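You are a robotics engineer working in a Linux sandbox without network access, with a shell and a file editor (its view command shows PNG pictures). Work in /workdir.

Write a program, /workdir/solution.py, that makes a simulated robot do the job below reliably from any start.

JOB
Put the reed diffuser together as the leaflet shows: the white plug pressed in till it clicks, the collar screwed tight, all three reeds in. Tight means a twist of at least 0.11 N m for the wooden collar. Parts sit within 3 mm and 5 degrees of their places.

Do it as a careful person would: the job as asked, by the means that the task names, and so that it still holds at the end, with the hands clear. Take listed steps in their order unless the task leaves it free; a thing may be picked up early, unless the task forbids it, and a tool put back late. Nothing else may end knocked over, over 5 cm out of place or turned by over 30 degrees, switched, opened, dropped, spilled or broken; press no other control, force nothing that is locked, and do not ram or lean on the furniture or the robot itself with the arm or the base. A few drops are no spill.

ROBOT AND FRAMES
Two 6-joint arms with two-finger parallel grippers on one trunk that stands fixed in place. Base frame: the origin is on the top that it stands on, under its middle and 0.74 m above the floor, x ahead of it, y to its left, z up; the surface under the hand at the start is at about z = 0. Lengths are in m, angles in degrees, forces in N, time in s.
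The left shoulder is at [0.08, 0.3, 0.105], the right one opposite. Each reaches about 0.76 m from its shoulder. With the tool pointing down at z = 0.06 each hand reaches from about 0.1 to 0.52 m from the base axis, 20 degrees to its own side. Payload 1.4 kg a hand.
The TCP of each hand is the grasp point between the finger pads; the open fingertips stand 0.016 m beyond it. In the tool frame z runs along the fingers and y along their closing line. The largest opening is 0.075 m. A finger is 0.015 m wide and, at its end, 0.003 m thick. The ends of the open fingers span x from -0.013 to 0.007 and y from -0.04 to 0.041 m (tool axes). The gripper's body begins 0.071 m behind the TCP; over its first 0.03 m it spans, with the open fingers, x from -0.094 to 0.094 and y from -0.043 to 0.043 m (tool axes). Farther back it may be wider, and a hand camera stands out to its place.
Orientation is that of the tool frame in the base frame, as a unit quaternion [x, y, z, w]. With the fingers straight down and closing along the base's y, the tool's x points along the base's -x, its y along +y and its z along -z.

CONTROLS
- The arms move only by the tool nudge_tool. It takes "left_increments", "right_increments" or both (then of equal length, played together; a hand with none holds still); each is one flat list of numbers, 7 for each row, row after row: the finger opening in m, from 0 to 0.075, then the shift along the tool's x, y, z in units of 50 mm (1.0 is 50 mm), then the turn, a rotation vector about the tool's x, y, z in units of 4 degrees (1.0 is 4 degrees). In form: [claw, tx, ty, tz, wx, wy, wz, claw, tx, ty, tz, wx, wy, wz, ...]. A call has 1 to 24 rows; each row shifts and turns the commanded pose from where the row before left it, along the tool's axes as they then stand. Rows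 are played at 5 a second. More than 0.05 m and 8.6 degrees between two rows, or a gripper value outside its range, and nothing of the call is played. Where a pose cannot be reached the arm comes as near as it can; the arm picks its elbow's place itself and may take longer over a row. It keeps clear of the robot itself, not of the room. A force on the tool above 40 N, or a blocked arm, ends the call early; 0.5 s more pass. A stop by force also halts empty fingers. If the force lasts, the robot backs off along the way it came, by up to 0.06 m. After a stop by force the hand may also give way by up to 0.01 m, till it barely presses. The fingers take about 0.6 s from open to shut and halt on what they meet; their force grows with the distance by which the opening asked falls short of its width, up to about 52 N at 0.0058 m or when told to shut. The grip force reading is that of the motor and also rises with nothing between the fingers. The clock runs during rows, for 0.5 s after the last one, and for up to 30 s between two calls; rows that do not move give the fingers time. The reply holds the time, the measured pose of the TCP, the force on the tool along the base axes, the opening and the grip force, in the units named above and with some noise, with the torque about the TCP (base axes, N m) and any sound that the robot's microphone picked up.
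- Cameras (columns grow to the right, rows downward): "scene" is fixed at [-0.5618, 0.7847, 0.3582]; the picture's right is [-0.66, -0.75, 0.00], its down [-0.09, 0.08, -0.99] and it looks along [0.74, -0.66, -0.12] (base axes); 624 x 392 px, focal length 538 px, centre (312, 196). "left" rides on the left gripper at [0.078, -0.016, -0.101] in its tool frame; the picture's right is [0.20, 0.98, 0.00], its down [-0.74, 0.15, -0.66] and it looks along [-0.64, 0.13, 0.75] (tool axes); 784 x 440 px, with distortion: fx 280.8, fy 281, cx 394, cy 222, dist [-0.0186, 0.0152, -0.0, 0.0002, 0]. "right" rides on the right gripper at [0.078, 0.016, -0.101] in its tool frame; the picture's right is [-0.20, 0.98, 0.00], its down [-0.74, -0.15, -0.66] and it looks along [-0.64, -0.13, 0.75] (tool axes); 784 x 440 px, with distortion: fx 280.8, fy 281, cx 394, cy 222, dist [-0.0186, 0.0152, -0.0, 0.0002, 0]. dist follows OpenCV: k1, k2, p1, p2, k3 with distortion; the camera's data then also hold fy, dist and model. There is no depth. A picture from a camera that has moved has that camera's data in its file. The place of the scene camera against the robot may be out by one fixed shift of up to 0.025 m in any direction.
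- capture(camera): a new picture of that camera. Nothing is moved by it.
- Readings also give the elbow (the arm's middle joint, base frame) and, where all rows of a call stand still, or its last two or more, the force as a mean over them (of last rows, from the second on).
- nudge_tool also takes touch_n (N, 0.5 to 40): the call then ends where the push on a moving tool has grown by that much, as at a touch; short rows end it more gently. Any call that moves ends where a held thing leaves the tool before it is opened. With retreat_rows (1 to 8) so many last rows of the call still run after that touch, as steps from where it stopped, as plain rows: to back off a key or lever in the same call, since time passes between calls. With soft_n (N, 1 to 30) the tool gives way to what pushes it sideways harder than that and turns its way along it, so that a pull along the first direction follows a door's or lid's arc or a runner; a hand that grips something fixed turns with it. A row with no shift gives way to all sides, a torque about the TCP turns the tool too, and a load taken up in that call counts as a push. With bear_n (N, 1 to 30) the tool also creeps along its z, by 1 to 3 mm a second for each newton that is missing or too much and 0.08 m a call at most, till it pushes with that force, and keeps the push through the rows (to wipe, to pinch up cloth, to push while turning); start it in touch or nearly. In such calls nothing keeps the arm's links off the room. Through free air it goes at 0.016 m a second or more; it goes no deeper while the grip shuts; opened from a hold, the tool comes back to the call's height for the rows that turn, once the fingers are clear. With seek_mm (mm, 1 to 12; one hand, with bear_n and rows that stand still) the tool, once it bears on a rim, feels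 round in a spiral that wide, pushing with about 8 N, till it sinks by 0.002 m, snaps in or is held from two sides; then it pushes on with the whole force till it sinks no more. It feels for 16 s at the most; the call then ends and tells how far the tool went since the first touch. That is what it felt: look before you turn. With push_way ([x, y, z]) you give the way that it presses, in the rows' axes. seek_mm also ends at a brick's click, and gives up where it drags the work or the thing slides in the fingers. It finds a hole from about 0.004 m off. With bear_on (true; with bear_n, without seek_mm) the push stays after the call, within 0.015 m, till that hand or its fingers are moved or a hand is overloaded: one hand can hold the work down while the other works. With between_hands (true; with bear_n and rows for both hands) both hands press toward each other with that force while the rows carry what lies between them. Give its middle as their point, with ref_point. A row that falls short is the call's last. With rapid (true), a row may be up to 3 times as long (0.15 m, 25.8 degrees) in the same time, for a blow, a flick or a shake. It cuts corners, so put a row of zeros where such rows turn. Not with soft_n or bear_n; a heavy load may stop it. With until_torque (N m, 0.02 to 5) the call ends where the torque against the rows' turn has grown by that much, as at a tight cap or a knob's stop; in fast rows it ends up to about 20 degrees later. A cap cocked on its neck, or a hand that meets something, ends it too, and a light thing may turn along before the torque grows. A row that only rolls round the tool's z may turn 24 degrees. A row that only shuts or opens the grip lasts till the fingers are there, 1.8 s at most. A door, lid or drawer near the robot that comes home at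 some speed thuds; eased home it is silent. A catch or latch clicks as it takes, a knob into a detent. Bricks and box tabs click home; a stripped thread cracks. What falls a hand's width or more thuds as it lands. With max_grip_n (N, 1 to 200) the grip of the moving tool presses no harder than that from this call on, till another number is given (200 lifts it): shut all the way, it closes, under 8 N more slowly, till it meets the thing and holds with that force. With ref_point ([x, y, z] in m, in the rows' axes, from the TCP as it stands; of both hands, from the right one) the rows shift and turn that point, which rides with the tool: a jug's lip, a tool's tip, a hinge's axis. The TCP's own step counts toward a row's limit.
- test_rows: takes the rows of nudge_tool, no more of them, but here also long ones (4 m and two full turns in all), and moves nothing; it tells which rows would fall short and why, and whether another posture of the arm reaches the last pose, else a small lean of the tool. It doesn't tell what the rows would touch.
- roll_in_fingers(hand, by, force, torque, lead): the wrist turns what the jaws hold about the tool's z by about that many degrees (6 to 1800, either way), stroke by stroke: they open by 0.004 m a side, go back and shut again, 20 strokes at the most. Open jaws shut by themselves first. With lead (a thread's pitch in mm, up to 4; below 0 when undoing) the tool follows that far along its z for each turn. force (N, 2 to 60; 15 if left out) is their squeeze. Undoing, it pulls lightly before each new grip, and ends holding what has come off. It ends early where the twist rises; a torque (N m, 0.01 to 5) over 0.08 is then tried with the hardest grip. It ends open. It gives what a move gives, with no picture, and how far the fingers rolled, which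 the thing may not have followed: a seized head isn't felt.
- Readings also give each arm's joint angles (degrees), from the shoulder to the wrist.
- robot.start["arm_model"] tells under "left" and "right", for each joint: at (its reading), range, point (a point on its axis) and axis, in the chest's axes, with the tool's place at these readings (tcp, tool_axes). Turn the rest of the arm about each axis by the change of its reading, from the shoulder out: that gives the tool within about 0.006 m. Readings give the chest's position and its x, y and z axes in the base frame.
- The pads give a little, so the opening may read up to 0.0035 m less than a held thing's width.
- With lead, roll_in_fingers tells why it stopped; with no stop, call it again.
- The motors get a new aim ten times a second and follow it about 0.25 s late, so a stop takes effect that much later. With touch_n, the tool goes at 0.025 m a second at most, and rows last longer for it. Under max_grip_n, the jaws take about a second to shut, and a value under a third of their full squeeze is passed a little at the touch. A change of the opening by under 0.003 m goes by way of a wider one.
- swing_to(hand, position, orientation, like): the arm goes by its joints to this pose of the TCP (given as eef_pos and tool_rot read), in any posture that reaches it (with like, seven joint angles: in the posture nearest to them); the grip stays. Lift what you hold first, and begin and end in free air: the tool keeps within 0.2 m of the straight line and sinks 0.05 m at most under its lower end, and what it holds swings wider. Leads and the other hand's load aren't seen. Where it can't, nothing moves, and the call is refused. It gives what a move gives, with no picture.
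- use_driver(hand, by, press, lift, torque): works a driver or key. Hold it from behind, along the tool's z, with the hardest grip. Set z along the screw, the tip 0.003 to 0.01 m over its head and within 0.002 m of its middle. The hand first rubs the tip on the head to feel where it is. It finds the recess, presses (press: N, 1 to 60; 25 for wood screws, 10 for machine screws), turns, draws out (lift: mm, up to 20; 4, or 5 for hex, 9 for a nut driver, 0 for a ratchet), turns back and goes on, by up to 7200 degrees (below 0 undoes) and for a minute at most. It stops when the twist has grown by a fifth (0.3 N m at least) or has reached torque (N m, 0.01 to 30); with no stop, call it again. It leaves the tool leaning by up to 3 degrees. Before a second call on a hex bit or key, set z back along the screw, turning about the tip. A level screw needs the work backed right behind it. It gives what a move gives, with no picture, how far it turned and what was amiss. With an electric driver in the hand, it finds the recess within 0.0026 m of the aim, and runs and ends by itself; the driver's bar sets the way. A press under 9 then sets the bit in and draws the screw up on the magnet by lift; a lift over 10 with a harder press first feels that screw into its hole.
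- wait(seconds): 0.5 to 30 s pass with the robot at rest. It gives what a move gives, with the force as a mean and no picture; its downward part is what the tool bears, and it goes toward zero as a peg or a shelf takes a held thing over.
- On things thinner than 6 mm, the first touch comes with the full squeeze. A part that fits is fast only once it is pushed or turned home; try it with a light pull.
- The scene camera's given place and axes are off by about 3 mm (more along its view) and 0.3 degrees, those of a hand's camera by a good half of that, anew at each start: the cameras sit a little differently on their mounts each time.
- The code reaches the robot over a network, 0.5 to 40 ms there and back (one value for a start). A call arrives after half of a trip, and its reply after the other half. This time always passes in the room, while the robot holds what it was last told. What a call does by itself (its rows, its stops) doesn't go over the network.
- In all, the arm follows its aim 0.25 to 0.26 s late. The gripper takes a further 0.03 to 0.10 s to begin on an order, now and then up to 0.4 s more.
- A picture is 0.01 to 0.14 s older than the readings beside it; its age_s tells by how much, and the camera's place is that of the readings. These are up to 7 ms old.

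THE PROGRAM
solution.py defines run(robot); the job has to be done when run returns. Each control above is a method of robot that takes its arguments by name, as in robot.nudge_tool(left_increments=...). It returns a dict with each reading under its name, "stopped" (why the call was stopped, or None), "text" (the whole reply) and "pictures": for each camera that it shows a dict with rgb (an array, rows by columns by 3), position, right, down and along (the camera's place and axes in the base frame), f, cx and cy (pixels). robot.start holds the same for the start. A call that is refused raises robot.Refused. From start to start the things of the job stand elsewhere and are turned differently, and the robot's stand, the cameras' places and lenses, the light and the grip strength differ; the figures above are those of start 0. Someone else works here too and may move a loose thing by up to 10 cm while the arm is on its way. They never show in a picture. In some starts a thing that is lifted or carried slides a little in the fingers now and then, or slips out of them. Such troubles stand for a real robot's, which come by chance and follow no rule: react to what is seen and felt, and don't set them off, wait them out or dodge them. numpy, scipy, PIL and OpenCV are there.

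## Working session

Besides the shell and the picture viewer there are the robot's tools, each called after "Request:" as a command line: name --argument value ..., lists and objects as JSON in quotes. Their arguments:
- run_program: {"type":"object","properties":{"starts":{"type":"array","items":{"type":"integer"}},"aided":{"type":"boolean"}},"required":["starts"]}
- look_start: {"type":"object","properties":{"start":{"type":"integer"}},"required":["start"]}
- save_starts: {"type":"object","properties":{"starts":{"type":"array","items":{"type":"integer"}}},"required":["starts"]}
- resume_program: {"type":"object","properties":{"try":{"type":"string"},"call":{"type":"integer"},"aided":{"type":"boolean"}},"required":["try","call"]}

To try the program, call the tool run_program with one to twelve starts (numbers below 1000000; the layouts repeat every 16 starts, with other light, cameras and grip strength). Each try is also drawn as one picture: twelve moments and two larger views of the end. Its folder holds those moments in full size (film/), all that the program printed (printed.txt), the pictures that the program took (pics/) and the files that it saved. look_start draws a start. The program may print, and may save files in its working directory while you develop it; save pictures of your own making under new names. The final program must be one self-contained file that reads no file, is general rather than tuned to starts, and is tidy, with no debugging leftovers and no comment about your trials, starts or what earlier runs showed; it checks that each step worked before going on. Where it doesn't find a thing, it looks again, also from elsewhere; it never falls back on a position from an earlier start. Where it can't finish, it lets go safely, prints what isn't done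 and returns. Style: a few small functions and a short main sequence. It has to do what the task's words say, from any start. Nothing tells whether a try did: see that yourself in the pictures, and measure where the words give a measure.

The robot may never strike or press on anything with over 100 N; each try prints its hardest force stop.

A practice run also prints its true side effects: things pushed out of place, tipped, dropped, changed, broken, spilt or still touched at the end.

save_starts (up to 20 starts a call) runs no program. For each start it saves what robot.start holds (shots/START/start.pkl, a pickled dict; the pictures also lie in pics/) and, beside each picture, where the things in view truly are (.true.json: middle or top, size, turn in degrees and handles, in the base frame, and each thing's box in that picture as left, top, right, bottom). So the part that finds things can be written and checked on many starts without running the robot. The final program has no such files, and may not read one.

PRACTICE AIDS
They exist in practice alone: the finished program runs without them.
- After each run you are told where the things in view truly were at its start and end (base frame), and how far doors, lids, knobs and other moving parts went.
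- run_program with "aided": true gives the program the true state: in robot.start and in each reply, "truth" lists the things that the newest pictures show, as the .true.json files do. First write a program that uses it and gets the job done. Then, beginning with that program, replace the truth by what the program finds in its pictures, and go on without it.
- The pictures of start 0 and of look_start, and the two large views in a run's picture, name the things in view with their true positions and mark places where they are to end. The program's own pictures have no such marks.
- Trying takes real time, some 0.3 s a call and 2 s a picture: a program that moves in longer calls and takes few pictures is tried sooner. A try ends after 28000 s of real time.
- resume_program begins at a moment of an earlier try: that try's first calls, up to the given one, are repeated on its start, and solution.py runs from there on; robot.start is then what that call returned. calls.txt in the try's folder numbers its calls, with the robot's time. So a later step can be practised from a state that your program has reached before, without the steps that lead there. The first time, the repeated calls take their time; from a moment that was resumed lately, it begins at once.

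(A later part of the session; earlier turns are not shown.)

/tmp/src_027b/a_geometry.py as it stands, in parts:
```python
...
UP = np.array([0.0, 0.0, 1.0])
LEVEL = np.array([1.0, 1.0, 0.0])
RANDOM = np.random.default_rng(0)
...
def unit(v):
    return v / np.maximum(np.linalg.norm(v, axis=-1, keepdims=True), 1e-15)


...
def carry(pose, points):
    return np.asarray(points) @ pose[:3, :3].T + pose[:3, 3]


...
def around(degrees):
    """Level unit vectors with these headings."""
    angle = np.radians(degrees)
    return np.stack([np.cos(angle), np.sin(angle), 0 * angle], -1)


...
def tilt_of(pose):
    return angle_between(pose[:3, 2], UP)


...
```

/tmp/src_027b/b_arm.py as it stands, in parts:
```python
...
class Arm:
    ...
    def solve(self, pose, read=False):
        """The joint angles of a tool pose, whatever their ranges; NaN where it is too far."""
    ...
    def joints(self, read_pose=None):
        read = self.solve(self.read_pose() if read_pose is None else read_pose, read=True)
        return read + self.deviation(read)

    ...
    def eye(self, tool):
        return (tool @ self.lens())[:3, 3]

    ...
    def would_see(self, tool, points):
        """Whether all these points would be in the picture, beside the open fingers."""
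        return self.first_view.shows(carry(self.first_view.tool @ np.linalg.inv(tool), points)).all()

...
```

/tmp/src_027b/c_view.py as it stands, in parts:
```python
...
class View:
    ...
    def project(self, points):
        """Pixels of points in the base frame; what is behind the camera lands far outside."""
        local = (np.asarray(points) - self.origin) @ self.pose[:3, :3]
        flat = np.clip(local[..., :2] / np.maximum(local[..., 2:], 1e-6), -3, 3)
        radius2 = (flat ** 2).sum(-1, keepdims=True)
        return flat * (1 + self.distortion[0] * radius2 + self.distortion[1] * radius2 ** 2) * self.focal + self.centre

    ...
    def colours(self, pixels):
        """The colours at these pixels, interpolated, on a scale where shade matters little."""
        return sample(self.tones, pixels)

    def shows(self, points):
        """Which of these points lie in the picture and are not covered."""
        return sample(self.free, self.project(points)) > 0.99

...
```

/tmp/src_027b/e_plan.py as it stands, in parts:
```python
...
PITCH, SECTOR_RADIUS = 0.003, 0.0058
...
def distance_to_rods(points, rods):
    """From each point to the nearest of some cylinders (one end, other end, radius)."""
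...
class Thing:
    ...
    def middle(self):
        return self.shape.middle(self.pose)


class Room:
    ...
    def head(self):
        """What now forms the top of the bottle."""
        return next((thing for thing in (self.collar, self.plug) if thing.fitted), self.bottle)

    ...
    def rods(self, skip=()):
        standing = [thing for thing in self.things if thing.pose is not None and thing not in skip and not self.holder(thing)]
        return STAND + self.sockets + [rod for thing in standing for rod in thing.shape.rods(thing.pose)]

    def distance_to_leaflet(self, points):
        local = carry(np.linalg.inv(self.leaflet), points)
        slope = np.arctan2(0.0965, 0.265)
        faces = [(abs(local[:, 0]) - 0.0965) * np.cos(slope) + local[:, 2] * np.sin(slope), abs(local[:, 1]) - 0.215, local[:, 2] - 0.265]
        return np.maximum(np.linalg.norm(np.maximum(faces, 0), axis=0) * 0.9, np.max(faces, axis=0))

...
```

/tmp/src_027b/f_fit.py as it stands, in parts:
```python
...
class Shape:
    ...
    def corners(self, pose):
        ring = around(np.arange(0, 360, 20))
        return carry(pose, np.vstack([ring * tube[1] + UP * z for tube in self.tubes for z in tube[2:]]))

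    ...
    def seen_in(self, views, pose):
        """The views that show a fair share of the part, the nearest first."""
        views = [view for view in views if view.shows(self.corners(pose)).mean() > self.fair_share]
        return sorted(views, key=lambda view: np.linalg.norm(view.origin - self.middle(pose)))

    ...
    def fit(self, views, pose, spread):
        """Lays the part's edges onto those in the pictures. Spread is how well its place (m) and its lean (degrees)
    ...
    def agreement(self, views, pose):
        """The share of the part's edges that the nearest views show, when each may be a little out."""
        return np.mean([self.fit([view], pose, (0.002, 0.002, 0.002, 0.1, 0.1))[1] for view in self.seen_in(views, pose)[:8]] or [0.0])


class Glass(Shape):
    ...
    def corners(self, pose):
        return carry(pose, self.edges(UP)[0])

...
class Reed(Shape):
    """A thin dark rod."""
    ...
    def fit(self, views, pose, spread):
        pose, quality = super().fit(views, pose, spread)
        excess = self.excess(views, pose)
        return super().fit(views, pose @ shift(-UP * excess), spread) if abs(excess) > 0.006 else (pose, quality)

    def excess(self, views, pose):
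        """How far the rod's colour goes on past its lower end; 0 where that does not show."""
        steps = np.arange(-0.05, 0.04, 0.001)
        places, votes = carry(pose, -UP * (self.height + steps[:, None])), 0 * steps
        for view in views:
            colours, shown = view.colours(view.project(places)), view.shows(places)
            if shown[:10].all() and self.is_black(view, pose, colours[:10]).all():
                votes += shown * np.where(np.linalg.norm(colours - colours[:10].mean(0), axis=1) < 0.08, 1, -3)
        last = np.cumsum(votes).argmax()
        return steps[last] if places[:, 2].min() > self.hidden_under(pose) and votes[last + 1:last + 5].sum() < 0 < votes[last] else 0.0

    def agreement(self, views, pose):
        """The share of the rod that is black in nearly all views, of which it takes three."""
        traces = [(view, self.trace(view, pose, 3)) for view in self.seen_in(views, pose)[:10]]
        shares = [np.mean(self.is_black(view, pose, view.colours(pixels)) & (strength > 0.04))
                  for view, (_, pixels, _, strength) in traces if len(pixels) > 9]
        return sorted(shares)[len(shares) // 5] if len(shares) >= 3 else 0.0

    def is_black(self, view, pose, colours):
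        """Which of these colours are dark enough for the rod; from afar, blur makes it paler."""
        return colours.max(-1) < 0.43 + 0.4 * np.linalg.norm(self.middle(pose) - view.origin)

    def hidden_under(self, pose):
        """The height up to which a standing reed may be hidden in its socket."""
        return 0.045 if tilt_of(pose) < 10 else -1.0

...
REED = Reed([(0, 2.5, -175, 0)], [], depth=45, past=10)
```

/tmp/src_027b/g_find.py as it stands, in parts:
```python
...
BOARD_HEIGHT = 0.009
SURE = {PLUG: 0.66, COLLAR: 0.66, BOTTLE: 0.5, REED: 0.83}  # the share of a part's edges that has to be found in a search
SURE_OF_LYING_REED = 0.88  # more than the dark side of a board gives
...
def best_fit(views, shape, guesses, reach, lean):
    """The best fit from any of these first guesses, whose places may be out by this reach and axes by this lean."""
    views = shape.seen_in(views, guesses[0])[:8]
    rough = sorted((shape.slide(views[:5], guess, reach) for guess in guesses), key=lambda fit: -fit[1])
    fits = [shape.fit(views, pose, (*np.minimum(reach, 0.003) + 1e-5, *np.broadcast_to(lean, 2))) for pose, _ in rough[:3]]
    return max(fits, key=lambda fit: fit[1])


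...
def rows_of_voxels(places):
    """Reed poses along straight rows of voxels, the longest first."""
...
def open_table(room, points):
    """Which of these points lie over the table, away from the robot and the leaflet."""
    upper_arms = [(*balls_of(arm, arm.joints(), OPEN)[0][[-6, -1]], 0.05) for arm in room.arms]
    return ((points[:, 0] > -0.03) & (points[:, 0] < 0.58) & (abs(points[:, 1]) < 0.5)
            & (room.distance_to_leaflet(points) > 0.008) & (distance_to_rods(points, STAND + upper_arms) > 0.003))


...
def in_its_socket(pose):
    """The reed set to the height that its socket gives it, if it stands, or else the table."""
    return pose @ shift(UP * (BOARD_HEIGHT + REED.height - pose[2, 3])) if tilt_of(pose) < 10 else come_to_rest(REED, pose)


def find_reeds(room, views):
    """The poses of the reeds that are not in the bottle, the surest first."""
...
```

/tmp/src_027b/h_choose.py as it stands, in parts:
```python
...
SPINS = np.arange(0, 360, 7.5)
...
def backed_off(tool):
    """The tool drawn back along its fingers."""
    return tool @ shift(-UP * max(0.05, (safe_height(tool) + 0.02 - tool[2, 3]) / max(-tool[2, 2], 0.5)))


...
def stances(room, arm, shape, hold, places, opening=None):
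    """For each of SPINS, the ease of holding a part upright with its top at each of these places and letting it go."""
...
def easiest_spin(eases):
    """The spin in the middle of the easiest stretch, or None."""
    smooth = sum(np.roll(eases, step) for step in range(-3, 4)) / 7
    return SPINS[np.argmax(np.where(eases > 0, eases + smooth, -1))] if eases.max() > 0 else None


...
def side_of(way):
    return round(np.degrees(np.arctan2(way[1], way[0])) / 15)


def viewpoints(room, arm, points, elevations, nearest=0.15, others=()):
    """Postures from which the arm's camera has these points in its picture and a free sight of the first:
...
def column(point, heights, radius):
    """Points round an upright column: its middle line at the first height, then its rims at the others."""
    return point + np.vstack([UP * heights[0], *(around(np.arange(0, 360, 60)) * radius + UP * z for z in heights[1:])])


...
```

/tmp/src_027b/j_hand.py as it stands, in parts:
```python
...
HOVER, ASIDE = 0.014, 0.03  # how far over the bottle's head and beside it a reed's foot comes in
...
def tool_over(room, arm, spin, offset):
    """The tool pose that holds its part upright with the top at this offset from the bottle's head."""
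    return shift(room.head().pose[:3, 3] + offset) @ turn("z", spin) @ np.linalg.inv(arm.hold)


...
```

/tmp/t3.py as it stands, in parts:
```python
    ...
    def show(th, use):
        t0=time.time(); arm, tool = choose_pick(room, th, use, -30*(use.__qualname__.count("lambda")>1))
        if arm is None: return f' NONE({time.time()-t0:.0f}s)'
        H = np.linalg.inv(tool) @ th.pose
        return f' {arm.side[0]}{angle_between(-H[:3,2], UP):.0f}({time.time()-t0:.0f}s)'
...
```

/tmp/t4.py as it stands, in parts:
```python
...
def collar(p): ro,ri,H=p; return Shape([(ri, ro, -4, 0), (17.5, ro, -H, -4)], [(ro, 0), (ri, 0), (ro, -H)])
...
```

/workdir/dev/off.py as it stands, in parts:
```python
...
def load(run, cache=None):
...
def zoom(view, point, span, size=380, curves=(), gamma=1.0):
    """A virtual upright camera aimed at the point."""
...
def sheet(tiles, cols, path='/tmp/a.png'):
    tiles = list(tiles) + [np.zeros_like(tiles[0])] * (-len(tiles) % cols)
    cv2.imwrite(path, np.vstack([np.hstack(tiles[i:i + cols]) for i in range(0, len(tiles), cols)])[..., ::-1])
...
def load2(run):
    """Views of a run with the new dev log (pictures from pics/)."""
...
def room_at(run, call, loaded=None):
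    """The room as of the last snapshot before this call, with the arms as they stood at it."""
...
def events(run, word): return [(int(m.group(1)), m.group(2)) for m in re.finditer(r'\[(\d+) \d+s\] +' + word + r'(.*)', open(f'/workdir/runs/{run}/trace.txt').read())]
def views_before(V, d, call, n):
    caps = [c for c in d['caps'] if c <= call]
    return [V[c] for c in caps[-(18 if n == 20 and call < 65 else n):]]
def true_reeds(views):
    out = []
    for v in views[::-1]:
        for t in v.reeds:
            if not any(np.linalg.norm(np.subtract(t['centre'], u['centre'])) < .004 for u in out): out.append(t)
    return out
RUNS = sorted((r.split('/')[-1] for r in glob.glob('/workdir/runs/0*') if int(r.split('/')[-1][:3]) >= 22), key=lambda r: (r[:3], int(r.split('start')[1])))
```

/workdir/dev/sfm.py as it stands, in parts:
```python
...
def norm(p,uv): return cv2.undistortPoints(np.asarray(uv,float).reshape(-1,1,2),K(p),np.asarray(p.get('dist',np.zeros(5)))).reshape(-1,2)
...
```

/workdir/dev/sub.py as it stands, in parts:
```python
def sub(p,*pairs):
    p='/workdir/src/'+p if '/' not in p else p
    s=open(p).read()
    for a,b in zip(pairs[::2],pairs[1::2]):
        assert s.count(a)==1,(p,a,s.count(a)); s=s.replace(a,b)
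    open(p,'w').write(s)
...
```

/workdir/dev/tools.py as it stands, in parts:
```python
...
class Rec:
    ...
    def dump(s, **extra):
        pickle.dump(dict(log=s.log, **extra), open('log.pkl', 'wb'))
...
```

```bash
cd /workdir && cat > /tmp/m5.py <<'E'
import pickle,numpy as np
D=sum((pickle.load(open(f'/tmp/m4_{p}.pkl','rb')) for p in(0,1)),[])
steps=np.arange(-.05,.04,.001)
def black(c,dist): return c.max(-1)<.43+.4*dist
def fin(votes):
    last=np.cumsum(votes).argmax()
    return steps[last] if votes[last+1:last+5].sum()<0<votes[last] else 0.0
def old(prof):
    votes=0*steps
    for c,s,dist in prof:
        if s[:10].all() and black(c[:10],dist).all(): votes+=s*np.where(np.linalg.norm(c-c[:10].mean(0),axis=1)<.08,1,-3)
    return fin(votes)
def run_(prof,th=.08,need=10,lag=3):
    votes=0*steps
    for c,s,dist in prof:
        if s[:need].all() and black(c[:need],dist).all():
            jump=np.r_[[0]*lag,np.linalg.norm(c[lag:]-c[:-lag],axis=1)*(s[lag:]&s[:-lag])]
            votes+=s*np.where(black(c,dist)&(np.maximum.accumulate(jump)<th),1,-3)
    return fin(votes)
def light(prof,th=.08):
    votes=0*steps
    for c,s,dist in prof:
        if s[:10].all() and black(c[:10],dist).all(): votes+=s*np.where((c-c[:10].mean(0)).max(1)<th,1,-3)
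    return fin(votes)
def blk(prof):
    votes=0*steps
    for c,s,dist in prof:
        if s[:10].all() and black(c[:10],dist).all(): votes+=s*np.where(black(c,dist),1,-3)
    return fin(votes)
def anyv(prof,th=.08,lag=3):
    votes=0*steps
    for c,s,dist in prof:
        jump=np.r_[[0]*lag,np.linalg.norm(c[lag:]-c[:-lag],axis=1)*(s[lag:]&s[:-lag])]
        if s.sum()>10 and black(c[s][:10],dist).all():
            votes+=s*np.where(black(c,dist)&(np.maximum.accumulate(jump)<th),1,-3)
    return fin(votes)
for nm,f in dict(old=old,run=run_,run12=lambda p:run_(p,.12),light=light,light12=lambda p:light(p,.12),blk=blk,anyv=anyv,anyv12=lambda p:anyv(p,.12)).items():
    line=[];bad=[]
    for slid in(-25,-12,-4,0,4,12,20,30):
        e=np.array([f([(c[40-slid:130-slid],s[40-slid:130-slid],d) for c,s,d in prof])*1000 for _,prof,_ in D])
        e=np.where(abs(e)>6,e,0); err=e-slid
        line.append(f'{slid}: miss {((e==0)&(abs(slid)>6)).sum():3d} wrong {((e!=0)&(abs(err)>6)).sum():2d}')
        if slid==0: bad=[(D[i][0],round(e[i])) for i in np.nonzero(e)[0]]
    print(nm,' | '.join(line)); print('    ',bad[:8])
E
python /tmp/m5.py
```

```text
old -25: miss  21 wrong  4 | -12: miss  27 wrong  7 | -4: miss   0 wrong  9 | 0: miss   0 wrong 11 | 4: miss   0 wrong  8 | 12: miss  36 wrong 16 | 20: miss  25 wrong 45 | 30: miss  24 wrong 59
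     [('023_start22_714', -7), ('023_start22_791', -14), ('024_start30_533', 15), ('027_start59_388', 8), ('023_start21_452', -7), ('023_start21_464', -7), ('026_start27_547', -7), ('026_start39_543', -7)]
run -25: miss  20 wrong  1 | -12: miss  27 wrong  0 | -4: miss   0 wrong  1 | 0: miss   0 wrong  3 | 4: miss   0 wrong  3 | 12: miss  28 wrong  3 | 20: miss  27 wrong  4 | 30: miss  17 wrong  1
     [('024_start30_524', 6), ('024_start30_533', 17), ('027_start59_388', 7)]
run12 -25: miss  20 wrong  3 | -12: miss  29 wrong  0 | -4: miss   0 wrong  0 | 0: miss   0 wrong  4 | 4: miss   0 wrong  4 | 12: miss  29 wrong  5 | 20: miss  28 wrong  6 | 30: miss  17 wrong  3
     [('024_start30_524', 9), ('027_start59_388', 8), ('027_start61_465', 6), ('023_start17_550', 6)]
light -25: miss  23 wrong 33 | -12: miss  64 wrong  1 | -4: miss   0 wrong  5 | 0: miss   0 wrong 37 | 4: miss   0 wrong 36 | 12: miss  32 wrong 38 | 20: miss  32 wrong 42 | 30: miss  28 wrong 29
     [('023_start14_400', 6), ('023_start16_418', 11), ('023_start18_407', 7), ('023_start22_432', 13), ('023_start22_492', 6), ('023_start22_516', 6), ('023_start22_595', 6), ('023_start22_608', 6)]
light12 -25: miss  26 wrong 52 | -12: miss  86 wrong  1 | -4: miss   0 wrong 17 | 0: miss   0 wrong 56 | 4: miss   0 wrong 56 | 12: miss  37 wrong 52 | 20: miss  35 wrong 59 | 30: miss  39 wrong 40
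     [('023_start14_329', 10), ('023_start14_341', 10), ('023_start14_400', 6), ('023_start16_408', 11), ('023_start16_418', 12), ('023_start16_487', 9), ('023_start16_602', 17), ('023_start16_657', 14)]
blk -25: miss  32 wrong 134 | -12: miss 103 wrong 63 | -4: miss   0 wrong 55 | 0: miss   0 wrong 81 | 4: miss   0 wrong 90 | 12: miss  58 wrong 101 | 20: miss  51 wrong 105 | 30: miss  96 wrong 51
     [('023_start14_329', 11), ('023_start16_395', 13), ('023_start16_408', 11), ('023_start16_418', 12), ('023_start16_475', 11), ('023_start16_487', 12), ('023_start16_552', 17), ('023_start16_602', 17)]
anyv -25: miss  16 wrong  0 | -12: miss  16 wrong  0 | -4: miss   0 wrong  0 | 0: miss   0 wrong  0 | 4: miss   0 wrong  0 | 12: miss  15 wrong  0 | 20: miss  14 wrong  2 | 30: miss  15 wrong  1
     []
anyv12 -25: miss  16 wrong  2 | -12: miss  18 wrong  0 | -4: miss   0 wrong  0 | 0: miss   0 wrong  2 | 4: miss   0 wrong  2 | 12: miss  15 wrong  2 | 20: miss  14 wrong  4 | 30: miss  15 wrong  3
     [('027_start61_465', 6), ('023_start17_550', 6)]
```

```bash
cd /workdir && python - <<'E'
exec(open('dev/sub.py').read())
sub('f_fit.py', '''            if shown[:10].all() and self.is_black(view, pose, colours[:10]).all():
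                votes += shown * np.where(np.linalg.norm(colours - colours[:10].mean(0), axis=1) < 0.08, 1, -3)
''','''            black, jumps = self.is_black(view, pose, colours), np.linalg.norm(colours[3:] - colours[:-3], axis=1) * shown[3:] * shown[:-3]
            if shown.sum() > 10 and black[shown][:10].all():
                votes += shown * np.where(black & (np.maximum.accumulate(np.r_[0, 0, 0, jumps]) < 0.08), 1, -3)
''','''"""How far the rod's colour goes on past its lower end; 0 where that does not show."""''','''"""How far the rod goes on past its lower end, unbroken and black; 0 where that does not show."""''')
E
grep -l "find_reeds" /tmp/*.py; sed -n '/^def find_reeds/,$p' src/g_find.py; grep -n "def " src/g_find.py
```

```text
/tmp/h4.py
/tmp/r6.py
/tmp/smoke.py
/tmp/t2.py
def find_reeds(room, views):
    """The poses of the reeds that are not in the bottle, the surest first."""
    places = dark_voxels(views)
    places = places[open_table(room, places)]
    if room.collar.fitted:
        places = places[(np.linalg.norm((places - room.bottle.middle()) * LEVEL, axis=1) > 0.035) | (places[:, 2] < 0.02)]
    poses = [in_its_socket(best_fit(views, REED, [in_its_socket(guess)], (0.005,) * 3, 5)[0]) for guess in rows_of_voxels(places)]
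    resting = [pose for pose in poses if -0.006 < REED.corners(pose)[:, 2].min() < 0.02 and open_table(room, REED.corners(pose)).mean() > 0.7]
    found = []
    for pose, quality in sorted(((pose, REED.agreement(views, pose)) for pose in resting), key=lambda fit: -fit[1]):
        apart = not found or distance_to_rods(REED.corners(pose), [REED.rods(other)[0] for other in found]).mean() > 0.006
        if quality > (SURE[REED] if tilt_of(pose) < 10 else SURE_OF_LYING_REED) and apart:
            found.append(pose)
    return found
13:def overlay(views, z, likeness):
24:def standing_out(image, kind, size):
28:def small_and_white(view, plan):
32:def blueness(view, plan):
39:def small_and_brown(view, plan):
43:def thin_and_dark(view, plan):
47:def like_paper(view, plan):
51:def like_board(view, plan):
55:def ring(outer, inner=-1.0):
68:def spots(views, shape, z, allowed, count):
80:def resting_poses(shape, spot):
86:def come_to_rest(shape, pose):
93:def best_fit(views, shape, guesses, reach, lean):
101:def find_leaflet(views):
115:def dark_voxels(views):
131:def rows_of_voxels(places):
154:def open_table(room, points):
161:def find_part(room, views, shape, heights, upright=False, riders=()):
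175:def in_its_socket(pose):
180:def find_reeds(room, views):
```

```bash
cd /workdir && cat > /tmp/m6.py <<'E'
exec(open('/workdir/dev/off.py').read())
part=int(sys.argv[1]); new=Reed.excess
def old(self, views, pose):
    steps = np.arange(-0.05, 0.04, 0.001)
    places, votes = carry(pose, -UP * (self.height + steps[:, None])), 0 * steps
    for view in views:
        colours, shown = view.colours(view.project(places)), view.shows(places)
        if shown[:10].all() and self.is_black(view, pose, colours[:10]).all():
            votes += shown * np.where(np.linalg.norm(colours - colours[:10].mean(0), axis=1) < 0.08, 1, -3)
    last = np.cumsum(votes).argmax()
    return steps[last] if places[:, 2].min() > self.hidden_under(pose) and votes[last + 1:last + 5].sum() < 0 < votes[last] else 0.0
import functools
dv=dark_voxels; cache={}
def dark_voxels(views):
    k=tuple(map(id,views))
    if k not in cache: cache.clear(); cache[k]=dv(views)
    return cache[k]
jobs=[]
for run in RUNS:
    if run[:3]<'023': continue
    try: ev=events(run,'locate reed')
    except Exception: continue
    jobs+=[(run,c,t) for c,t in ev if c>70 or run[:3]=='027']
for run,call,txt in jobs[part::2]:
    n=int(txt.split()[0])
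    try: room,V,d=room_at(run,call)
    except Exception as e: continue
    views=views_before(V,d,call,n); T=true_reeds(views); res=[]
    if not T: continue
    for f in (old,new):
        Reed.excess=f; RANDOM=np.random.default_rng(1)
        res.append([(round(tilt_of(p)),round(min(np.linalg.norm(REED.middle(p)-t['centre']) for t in T)*1000)) for p in find_reeds(room,views)])
    flag = len(res[0])!=len(res[1]) or any(abs(a[1]-b[1])>1 for a,b in zip(*map(sorted,res)))
    print('DIFF' if flag else 'same',run,call,n,*res,flush=True)
E
(OMP_NUM_THREADS=1 timeout 570 python /tmp/m6.py 0 >/tmp/o0 2>&1 & OMP_NUM_THREADS=1 timeout 570 python /tmp/m6.py 1 >/tmp/o1 2>&1; wait); cat /tmp/o0 /tmp/o1 | cut -c1-4 | sort | uniq -c; grep -hv ^same /tmp/o0 /tmp/o1; grep -h "^same" /tmp/o0 /tmp/o1 | grep -E ", ([6-9]|[0-9]{2,})\)"
```

```text
      2 DIFF
     48 same
DIFF 026_start44 738 6 [(90, 2), (88, 226), (91, 205)] [(92, 196), (90, 2), (85, 180)]
DIFF 023_start16 726 6 [(97, 211)] []
same 025_start37 492 6 [(1, 2), (2, 5), (90, 6)] [(1, 2), (2, 5), (90, 6)]
same 026_start39 660 6 [(2, 6), (94, 6)] [(2, 6), (94, 6)]
```

```bash
cd /workdir && grep "^\[738 " runs/026_start44/trace.txt | cut -c1-420; cat > /tmp/m7.py <<'E'
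exec(open('/workdir/dev/off.py').read())
room,V,d=room_at('026_start44',738); views=views_before(V,d,738,6)
print([(t['centre'],t['tilt']) for t in true_reeds(views)], room.bottle.middle(), room.leaflet[:3,3])
tiles=[]
for p in find_reeds(room,views):
    print(REED.middle(p),tilt_of(p),REED.agreement(views,p),p[:3,2],len(REED.seen_in(views,p)))
    vs=REED.seen_in(views,p)[:4]
    tiles+=[zoom(v,REED.middle(p),.25,300,[carry(p,-UP*np.linspace(0,.175,8)[:,None])]) for v in vs]+[np.zeros((300,300,3),np.uint8)]*(4-len(vs))
sheet(tiles,4)
E
OMP_NUM_THREADS=1 python /tmp/m7.py
```

```text
[738 1373s] locate reed 6 True [0.97, 0.83, 0.79, 0.86, 0.76, 0.91, 0.66, 0.63, 0.56, 0.4, 0.66, 0.42, 0.2, 0.47, 0.41, 0.59, 0.74, 0.7, 0.15] [([121.7, 150.0, 95.5], 0, 'err [0.7, -2.0, 0.5] true tilt 0'), ([127.5, 141.2, 95.5], 1, 'err [0.5, -0.8, 0.5] true tilt 1'), ([256.7, 48.6, 3.0], 90, 'err [0.7, -1.4, -0.0] true tilt 90')]
[738 1373s] pick reed right 100
[([0.121, 0.152, 0.095], 0), ([0.127, 0.142, 0.095], 1), ([0.256, 0.05, 0.003], 90)] [0.1254 0.147  0.1   ] [0.5585 0.084  0.    ]
[ 0.4537 -0.0133  0.0124] 89.43900772020768 1.0 [-0.0154 -0.9998  0.0098] 5
[0.2568 0.048  0.0031] 89.61513976560441 1.0 [ 0.1483 -0.9889  0.0067] 6
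[0.4393 0.0786 0.0191] 79.04930223707464 1.0 [-0.2917 -0.9375  0.19  ] 6
```

View /tmp/a.png

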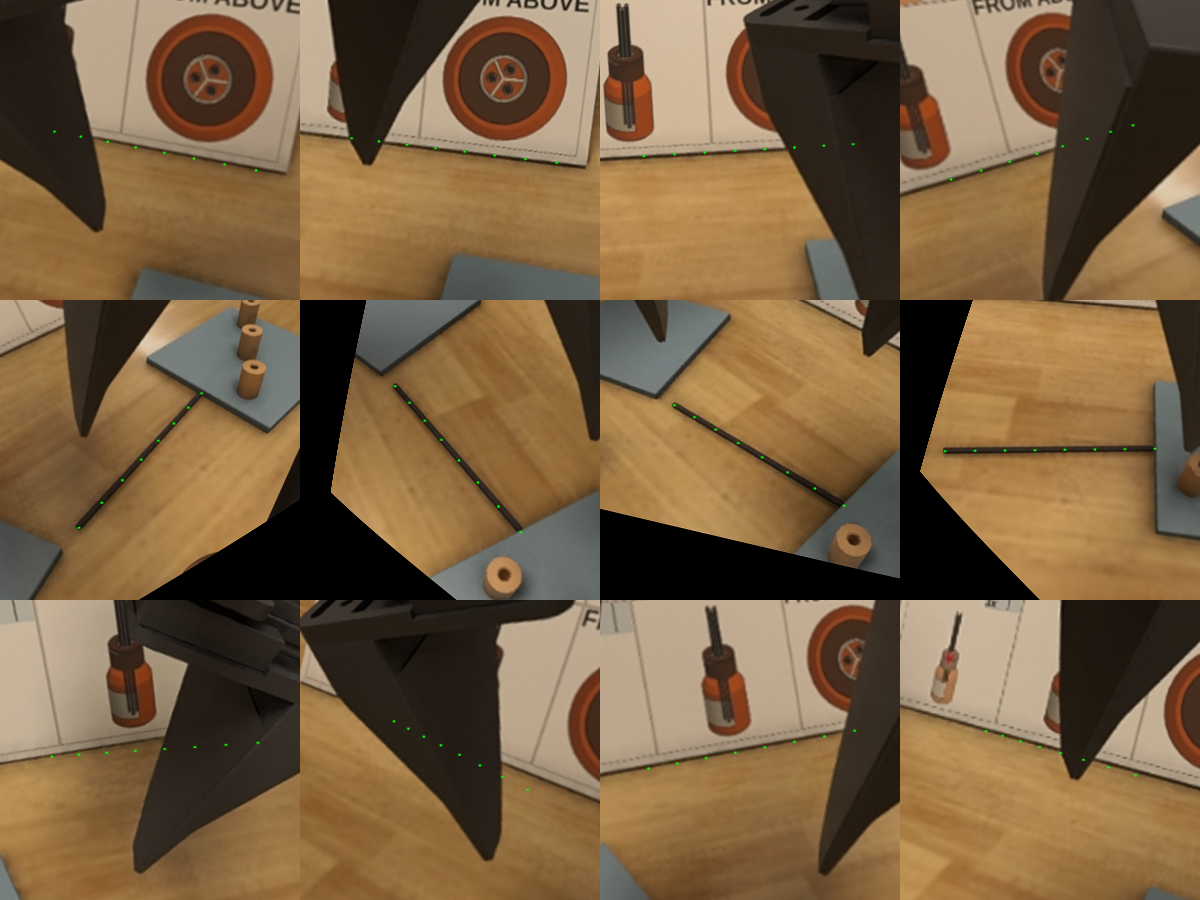

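```bash
cd /workdir && sed -n '/^def dark_voxels/,/^def find_reeds/p' src/g_find.py
```

```text
def dark_voxels(views):
    """The places over the table that lie on a thin black line in most of the views that show them."""
    places = np.stack(np.meshgrid(np.arange(0, 0.54, 0.004), np.arange(-0.5, 0.5, 0.004), np.arange(0.003, 0.19, 0.005)), -1)
    places = places.reshape(-1, 3).astype(np.float32)
    hits, misses = np.zeros((2, len(places)))
    for view in views:
        gray = view.tones.max(2)
        lines = (standing_out(gray, cv2.MORPH_BLACKHAT, 15) > 0.3 * gray + 0.03).astype(np.uint8)
        pixels = view.project(places)
        hit = sample(cv2.dilate(lines, np.ones((3, 3))).astype(np.float32), pixels) > 0.5
        shown = sample(view.free * (cv2.blur(gray, (21, 21)) > 0.4), pixels) > 0.99
        hits, misses = hits + (shown & hit), misses + (shown & ~hit)
        places, hits, misses = (column[misses < 3] for column in (places, hits, misses))
    return places[(hits >= 3) & (hits > 2.5 * misses)].astype(float)


def rows_of_voxels(places):
    """Reed poses along straight rows of voxels, the longest first."""
    for _ in range(10):
        if len(places) < 12:
            return
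        rows, apart = [], cdist(places, places)
        pairs = np.argwhere((apart > 0.05) & (apart < REED.height))
        for a, b in RANDOM.permutation(pairs)[:1500]:
            way = unit(places[b] - places[a])
            along = (places - (places[a] + places[b]) / 2) @ way
            near = (np.linalg.norm(np.cross(places - places[a], way), axis=1) < 0.004) & (abs(along) < 0.14)
            rows.append((len(np.unique(along[near] // 0.007)), near))
        length, near = max(rows, key=lambda row: row[0], default=(0, None))
        if length < 8:
            return
        centre = places[near].mean(0)
        way = np.linalg.svd(places[near] - centre)[2][0]
        for upward in (way, -way):
            if upward[2] > -0.2:
                yield stood_along(centre + upward * ((places[near] - centre) @ upward).max(), upward)
        places = places[distance_to_rods(places, [(centre - way * 0.17, centre + way * 0.17, 0.014)]) > 0]


def open_table(room, points):
    """Which of these points lie over the table, away from the robot and the leaflet."""
    upper_arms = [(*balls_of(arm, arm.joints(), OPEN)[0][[-6, -1]], 0.05) for arm in room.arms]
    return ((points[:, 0] > -0.03) & (points[:, 0] < 0.58) & (abs(points[:, 1]) < 0.5)
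            & (room.distance_to_leaflet(points) > 0.008) & (distance_to_rods(points, STAND + upper_arms) > 0.003))


def find_part(room, views, shape, heights, upright=False, riders=()):
    """The pose of a round part whose middle is at about one of these heights, or None. Riders are blocks that stand on it."""
    allowed, fits = open_table(room, GRID.reshape(-1, 3)).reshape(GRID.shape[:2]), []
    for z in heights:
        for spot in spots(views, shape, z, allowed, 4):
            if sum(view.shows(spot) for view in views) >= 3 and not any(quality > SURE[shape] + 0.15 for _, quality in fits):
                standing = shift(spot - shape.middle(np.eye(4)))
                guesses, reach, lean = ([standing], 0.002, 0.1) if upright else (resting_poses(shape, spot), 0.007, 8)
                pose, _ = best_fit(views, shape, guesses, (0.012, 0.012, reach), lean)
                fits.append((pose, shape.agreement([view.without(*(block + pose[:3, 3] for block in riders)) for view in views], pose)))
    pose, quality = max(fits, key=lambda fit: fit[1], default=(None, 0))
    return come_to_rest(shape, pose) if quality > SURE[shape] else None


def in_its_socket(pose):
    """The reed set to the height that its socket gives it, if it stands, or else the table."""
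    return pose @ shift(UP * (BOARD_HEIGHT + REED.height - pose[2, 3])) if tilt_of(pose) < 10 else come_to_rest(REED, pose)


def find_reeds(room, views):
```

```bash
cd /workdir && python - <<'E'
exec(open('dev/sub.py').read())
sub('g_find.py', '''    poses = [in_its_socket(best_fit(views, REED, [in_its_socket(guess)], (0.005,) * 3, 5)[0]) for guess in rows_of_voxels(places)]
    resting = [pose for pose in poses if -0.006 < REED.corners(pose)[:, 2].min() < 0.02 and open_table(room, REED.corners(pose)).mean() > 0.7]
    found = []
    for pose, quality in sorted(((pose, REED.agreement(views, pose)) for pose in resting), key=lambda fit: -fit[1]):
        apart = not found or distance_to_rods(REED.corners(pose), [REED.rods(other)[0] for other in found]).mean() > 0.006
        if quality > (SURE[REED] if tilt_of(pose) < 10 else SURE_OF_LYING_REED) and apart:
            found.append(pose)
    return found
''','''    fits, found = [], []
    for guess in rows_of_voxels(places):
        pose, quality = best_fit(views, REED, [in_its_socket(guess)], (0.005,) * 3, 5)
        pose = in_its_socket(pose)
        if can_lie_there(room, REED.corners(pose)) and (black := REED.agreement(views, pose)) > (SURE[REED] if tilt_of(pose) < 10 else SURE_OF_LYING_REED):
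            fits.append((pose, black + quality / 2))
    for pose, _ in sorted(fits, key=lambda fit: -fit[1]):
        if not found or distance_to_rods(REED.corners(pose), [REED.rods(other)[0] for other in found]).mean() > 0.006:
            found.append(pose)
    return found
''','''def find_reeds(room, views):''','''def can_lie_there(room, corners):
    """Whether a reed with these corners would rest on the open table, and is not the dark gap under the leaflet."""
    return -0.006 < corners[:, 2].min() < 0.02 and open_table(room, corners).mean() > 0.7 and room.distance_to_leaflet(corners).mean() > 0.028


def find_reeds(room, views):''')
E
cat > /tmp/m8.py <<'E'
exec(open('/workdir/dev/off.py').read())
part=int(sys.argv[1]); jobs=[]
for run in RUNS:
    if run[:3]<'023': continue
    try: ev=events(run,'locate reed')
    except Exception: continue
    jobs+=[(run,c,t) for c,t in ev if c>70 or run[:3]=='027']
for run,call,txt in jobs[part::2]:
    n=int(txt.split()[0])
    try: room,V,d=room_at(run,call)
    except Exception as e: continue
    views=views_before(V,d,call,n); T=true_reeds(views)
    if not T: continue
    loose=[t for t in T if np.linalg.norm((t['centre']-room.bottle.middle())*LEVEL)>.015 and t['centre'][2]<.12]
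    res=[(round(tilt_of(p)),round(min(np.linalg.norm(REED.middle(p)-t['centre']) for t in T)*1000),round(room.distance_to_leaflet(REED.corners(p)).mean()*1000)) for p in find_reeds(room,views)]
    print('same' if len(res)==len(loose) and all(r[1]<8 for r in res) else 'DIFF',run,call,n,txt.split()[1],len(loose),res,flush=True)
E
(OMP_NUM_THREADS=1 timeout 570 python /tmp/m8.py 0 >/tmp/o0 2>&1 & OMP_NUM_THREADS=1 timeout 570 python /tmp/m8.py 1 >/tmp/o1 2>&1; wait); cat /tmp/o0 /tmp/o1 | cut -c1-4 | sort | uniq -c; grep -hv ^same /tmp/o0 /tmp/o1
```

```text
     12 DIFF
     38 same
DIFF 025_start37 492 6 True 3 [(1, 2, 211), (2, 5, 172), (90, 3, 126), (7, 7, 175)]
DIFF 025_start44 739 24 False 3 [(90, 1, 153), (2, 1, 213)]
DIFF 025_start44 784 36 False 3 [(90, 1, 153), (2, 1, 213)]
DIFF 025_start44 825 48 False 3 [(90, 1, 153), (1, 1, 214)]
DIFF 026_start44 543 6 False 2 [(91, 3, 213)]
DIFF 026_start44 738 6 True 1 [(90, 2, 194), (87, 190, 32)]
DIFF 025_start37 700 6 False 1 [(88, 8, 124)]
DIFF 025_start42 422 6 False 3 [(90, 2, 69)]
DIFF 025_start44 761 30 False 3 [(90, 1, 153), (2, 1, 213)]
DIFF 025_start44 804 42 False 3 [(90, 1, 153), (1, 1, 214)]
DIFF 026_start46 686 6 True 1 []
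DIFF 027_start56 60 20 False 3 [(2, 2, 246), (2, 3, 185)]
```

```bash
cd /workdir && cat > /tmp/m9.py <<'E'
exec(open('/workdir/dev/off.py').read())
tiles=[]
for run,call,n in (('026_start46',686,6),('025_start44',739,24),('027_start56',60,20),('025_start37',700,6)):
    room,V,d=room_at(run,call); views=views_before(V,d,call,n); T=true_reeds(views)
    print(run,[(t['centre'],t['tilt']) for t in T], room.bottle.middle())
    places = dark_voxels(views); places = places[open_table(room, places)]
    if room.collar.fitted: places = places[(np.linalg.norm((places - room.bottle.middle()) * LEVEL, axis=1) > 0.035) | (places[:, 2] < 0.02)]
    for guess in rows_of_voxels(places):
        pose, quality = best_fit(views, REED, [in_its_socket(guess)], (0.005,) * 3, 5); pose=in_its_socket(pose)
        e=min(np.linalg.norm(REED.middle(pose)-t['centre']) for t in T)
        if e<.06: print('  ',REED.middle(pose),round(tilt_of(pose)),round(e*1000),round(quality,2),round(REED.agreement(views,pose),2),can_lie_there(room,REED.corners(pose)),len(REED.seen_in(views,pose)))
E
OMP_NUM_THREADS=1 python /tmp/m9.py
```

```text
026_start46 [([0.121, 0.042, 0.095], 2), ([0.131, 0.036, 0.095], 2), ([0.29, -0.095, 0.012], 90)] [0.1286 0.0409 0.1   ]
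   [ 0.2935 -0.0933  0.0061] 88 7 0.74 0.85 True 6
025_start44 [([0.452, -0.171, 0.003], 90), ([0.269, -0.114, 0.097], 2), ([0.301, -0.012, 0.003], 90)] [0.1308 0.1649 0.1   ]
   [ 0.3033 -0.0122  0.0028] 90 2 0.92 1.0 True 20
   [ 0.3003 -0.0114  0.0027] 90 1 0.94 1.0 True 19
   [ 0.27   -0.1143  0.0965] 2 1 0.89 1.0 True 13
   [ 0.4051 -0.1865  0.0027] 90 49 0.75 0.71 True 16
   [ 0.45   -0.1725  0.0026] 90 3 0.87 0.85 True 16
027_start56 [([0.182, -0.171, 0.097], 2), ([0.217, -0.221, 0.097], 2), ([0.252, -0.271, 0.097], 2)] [ 0.0885 -0.0543  0.1   ]
   [ 0.182  -0.1692  0.0965] 2 2 0.95 1.0 True 9
   [ 0.2165 -0.219   0.0965] 2 2 0.96 0.82 True 9
   [ 0.2509 -0.2686  0.0965] 2 3 0.96 0.85 True 8
025_start37 [([0.369, -0.107, 0.012], 90), ([0.36, -0.009, 0.095], 1), ([0.367, -0.015, 0.095], 1)] [ 0.3653 -0.0095  0.1   ]
   [ 0.3694 -0.1047  0.0115] 90 2 0.97 1.0 True 5
```

```bash
cd /workdir && cat > /tmp/m8.py <<'E'
exec(open('/workdir/dev/off.py').read())
part=int(sys.argv[1]); jobs=[]; out=[]
for run in RUNS:
    if run[:3]<'023': continue
    try: ev=events(run,'locate reed')
    except Exception: continue
    jobs+=[(run,c,t) for c,t in ev if c>70 or run[:3] in('027','026')]
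for run,call,txt in jobs[part::2]:
    n=int(txt.split()[0])
    try: room,V,d=room_at(run,call)
    except Exception as e: continue
    views=views_before(V,d,call,n); T=true_reeds(views)
    if not T: continue
    places = dark_voxels(views); places = places[open_table(room, places)]
    if room.collar.fitted: places = places[(np.linalg.norm((places - room.bottle.middle()) * LEVEL, axis=1) > 0.035) | (places[:, 2] < 0.02)]
    for guess in rows_of_voxels(places):
        pose, quality = best_fit(views, REED, [in_its_socket(guess)], (0.005,) * 3, 5); pose=in_its_socket(pose)
        e=min(np.linalg.norm(REED.middle(pose)-t['centre']) for t in T)
        if can_lie_there(room,REED.corners(pose)): out.append((run,call,tilt_of(pose),e*1000,quality,REED.agreement(views,pose),room.distance_to_leaflet(REED.corners(pose)).mean()*1000,REED.middle(pose)))
    pickle.dump(out,open(f'/tmp/m8_{part}.pkl','wb'))
E
(OMP_NUM_THREADS=1 timeout 570 python /tmp/m8.py 0 >/tmp/o0 2>&1 & OMP_NUM_THREADS=1 timeout 570 python /tmp/m8.py 1 >/tmp/o1 2>&1; wait); cat /tmp/o0 /tmp/o1 | tail; cat > /tmp/m10.py <<'E'
import pickle,numpy as np
D=sum((pickle.load(open(f'/tmp/m8_{p}.pkl','rb')) for p in(0,1)),[])
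for nm,sel in(('standing',lambda r:r[2]<10),('lying',lambda r:r[2]>=10)):
    R=[r for r in D if sel(r)]
    t=sorted((r for r in R if r[3]<9),key=lambda r:r[5]+r[4]/2); f=sorted((r for r in R if r[3]>=9),key=lambda r:-r[5]-r[4]/2)
    print(nm,len(t),len(f))
    for tag,X in(('true',t[:10]),('false',f[:10])):
        for r in X: print('  ',tag,r[0],r[1],f'tilt {r[2]:.0f} err {r[3]:.0f} q {r[4]:.2f} black {r[5]:.2f} sum {r[5]+r[4]/2:.2f} leaf {r[6]:.0f} z {r[7][2]:.3f}')
E
python /tmp/m10.py
```

```text
standing 113 6
   true 025_start37 492 tilt 7 err 7 q 0.56 black 0.97 sum 1.25 leaf 175 z 0.097
   true 023_start13 413 tilt 1 err 1 q 0.57 black 1.00 sum 1.29 leaf 187 z 0.097
   true 026_start27 60 tilt 2 err 1 q 0.58 black 1.00 sum 1.29 leaf 171 z 0.097
   true 026_start47 60 tilt 2 err 1 q 0.67 black 0.95 sum 1.29 leaf 193 z 0.097
   true 023_start15 470 tilt 2 err 1 q 0.59 black 1.00 sum 1.30 leaf 176 z 0.097
   true 027_start56 60 tilt 2 err 2 q 0.96 black 0.82 sum 1.30 leaf 216 z 0.097
   true 027_start57 60 tilt 2 err 1 q 0.81 black 0.91 sum 1.31 leaf 187 z 0.097
   true 026_start27 60 tilt 2 err 1 q 0.63 black 1.00 sum 1.32 leaf 251 z 0.097
   true 027_start58 60 tilt 2 err 2 q 0.63 black 1.00 sum 1.32 leaf 145 z 0.097
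   true 026_start41 60 tilt 1 err 1 q 0.64 black 1.00 sum 1.32 leaf 154 z 0.097
   false 027_start55 60 tilt 4 err 38 q 0.54 black 0.67 sum 0.94 leaf 153 z 0.097
   false 027_start62 60 tilt 6 err 13 q 0.33 black 0.56 sum 0.73 leaf 192 z 0.097
   false 023_start13 413 tilt 9 err 42 q 0.81 black 0.00 sum 0.40 leaf 181 z 0.097
   false 023_start13 413 tilt 0 err 20 q 0.52 black 0.00 sum 0.26 leaf 168 z 0.097
   false 027_start61 60 tilt 8 err 22 q 0.51 black 0.00 sum 0.26 leaf 229 z 0.097
   false 025_start44 575 tilt 5 err 211 q 0.28 black 0.00 sum 0.14 leaf 386 z 0.097
lying 45 115
   true 026_start46 686 tilt 88 err 7 q 0.75 black 0.85 sum 1.23 leaf 134 z 0.006
   true 026_start44 599 tilt 90 err 1 q 0.68 black 0.90 sum 1.24 leaf 214 z 0.012
   true 025_start44 784 tilt 90 err 4 q 0.76 black 0.88 sum 1.26 leaf 50 z 0.003
   true 025_start37 492 tilt 90 err 3 q 0.75 black 0.90 sum 1.27 leaf 126 z 0.012
   true 025_start37 492 tilt 90 err 3 q 0.76 black 0.90 sum 1.28 leaf 126 z 0.012
   true 025_start44 761 tilt 90 err 3 q 0.87 black 0.85 sum 1.28 leaf 49 z 0.003
   true 025_start44 739 tilt 90 err 3 q 0.87 black 0.85 sum 1.28 leaf 49 z 0.003
   true 026_start41 544 tilt 90 err 3 q 0.56 black 1.00 sum 1.28 leaf 75 z 0.003
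   true 026_start41 544 tilt 90 err 3 q 0.56 black 1.00 sum 1.28 leaf 75 z 0.003
   true 027_start54 582 tilt 91 err 3 q 0.59 black 1.00 sum 1.29 leaf 155 z 0.004
   false 025_start37 700 tilt 88 err 26 q 0.99 black 0.91 sum 1.40 leaf 135 z 0.005
   false 026_start44 738 tilt 83 err 177 q 0.81 black 1.00 sum 1.40 leaf 42 z 0.029
   false 026_start44 738 tilt 97 err 195 q 0.80 black 0.97 sum 1.37 leaf 29 z 0.022
   false 026_start24 561 tilt 89 err 218 q 0.90 black 0.85 sum 1.30 leaf 160 z 0.004
   false 025_start44 825 tilt 90 err 24 q 0.74 black 0.79 sum 1.16 leaf 61 z 0.003
   false 025_start44 804 tilt 90 err 24 q 0.74 black 0.79 sum 1.16 leaf 61 z 0.003
   false 026_start24 561 tilt 90 err 202 q 0.81 black 0.73 sum 1.14 leaf 186 z 0.003
   false 023_start22 890 tilt 89 err 195 q 0.81 black 0.73 sum 1.13 leaf 245 z 0.004
   false 025_start44 761 tilt 90 err 49 q 0.75 black 0.71 sum 1.09 leaf 76 z 0.003
   false 025_start44 739 tilt 90 err 49 q 0.75 black 0.71 sum 1.09 leaf 76 z 0.003
```

```bash
cd /workdir && sed -i 's/BOTTLE: 0.5, REED: 0.83}/BOTTLE: 0.5, REED: 0.78}/' src/g_find.py && cat > /tmp/n1.py <<'E'
exec(open('/workdir/dev/off.py').read())
run='027_start60'; L=load2(run)
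for call in (353,381,567,594):
    room,V,d=room_at(run,call,L); arm=room.arms[1]; watcher=room.arms[0]
    watcher.reply=dict(watcher.reply)
    top=room.head().pose[:3,3]
    print(call,'q',arm.joints().round(),'held',arm.held and arm.held.name, 'watcher',watcher.joints().round())
    for sector in SECTOR_RADIUS*around(46+np.array([60,180,300]))[:1]:
        feet = np.array([sector + unit(sector) * ASIDE + UP * HOVER, sector + UP * 0.007, sector - UP * 0.031]); offsets=feet+UP*REED.height
        eases=stances(room,arm,REED,arm.hold,top+offsets); print(' eases',[(s,round(e*1000)) for s,e in zip(SPINS,eases) if e>0])
        spin=easiest_spin(eases); tools=[tool_over(room,arm,spin,o) for o in offsets]; later=[arm.solve(t) for t in (*tools,backed_off(tools[-1]))]
        for h in (0.12,0.09,0.075):
            heights=(0.03,-0.02,h)
            points = np.vstack([column(top, heights, 0.02), column(top + offsets[0] * LEVEL, heights[::2], 0.004)])
            t0=time.time(); found=viewpoints(room,watcher,points,(15,55),others=later)
            print('  ',spin,h,len(found),sorted({side_of(w)*15 for _,_,w in found}),'own',arm.would_see(tools[0],top),side_of(arm.eye(tools[0])-top)*15,round(time.time()-t0,1))
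E
OMP_NUM_THREADS=1 python /tmp/n1.py
```

```text
353 q [85. 37. 26. 78. 96.  9.] held reed watcher [-11. -25.  85.  80.  89.  -0.]
 eases [(np.float64(75.0), 20), (np.float64(82.5), 20), (np.float64(90.0), 20), (np.float64(97.5), 19)]
   75.0 0.12 401 [135, 150, 165, 180] own False -120 13.2
   75.0 0.09 801 [45, 60, 75, 90, 105, 135, 150, 165] own False -120 13.8
   75.0 0.075 734 [45, 60, 75, 90, 105, 120, 135, 150, 165] own False -120 13.2
381 q [85. 35. 31. 74. 96.  8.] held reed watcher [-10. -25.  85.  80.  90.  -0.]
 eases [(np.float64(75.0), 20), (np.float64(82.5), 20), (np.float64(90.0), 20), (np.float64(97.5), 19)]
   75.0 0.12 408 [60, 75, 90, 105, 120, 135, 150, 165, 180] own False -120 12.2
   75.0 0.09 627 [45, 60, 75, 90, 105, 120, 135, 150, 165] own False -120 9.2
   75.0 0.075 559 [45, 60, 75, 90, 105, 120, 135, 150, 165] own False -120 5.7
567 q [85. 37. 27. 77. 96.  8.] held reed watcher [-10. -25.  85.  80.  90.  -0.]
 eases [(np.float64(67.5), 15), (np.float64(75.0), 20), (np.float64(82.5), 20), (np.float64(90.0), 20), (np.float64(97.5), 19)]
   75.0 0.12 0 [] own False -120 11.8
   75.0 0.09 500 [45, 60, 75, 90, 105] own False -120 18.4
   75.0 0.075 699 [45, 60, 75, 90, 105, 135, 150, 165] own False -120 16.7
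594 q [85. 35. 31. 75. 95.  9.] held reed watcher [-10. -25.  85.  80.  90.  -0.]
 eases [(np.float64(75.0), 20), (np.float64(82.5), 20), (np.float64(90.0), 20), (np.float64(97.5), 19)]
   75.0 0.12 301 [135, 150, 165] own False -120 11.5
   75.0 0.09 501 [45, 60, 75, 90, 105] own False -120 11.8
   75.0 0.075 803 [60, 75, 90, 105, 120, 135, 150, 165] own False -120 19.1
```

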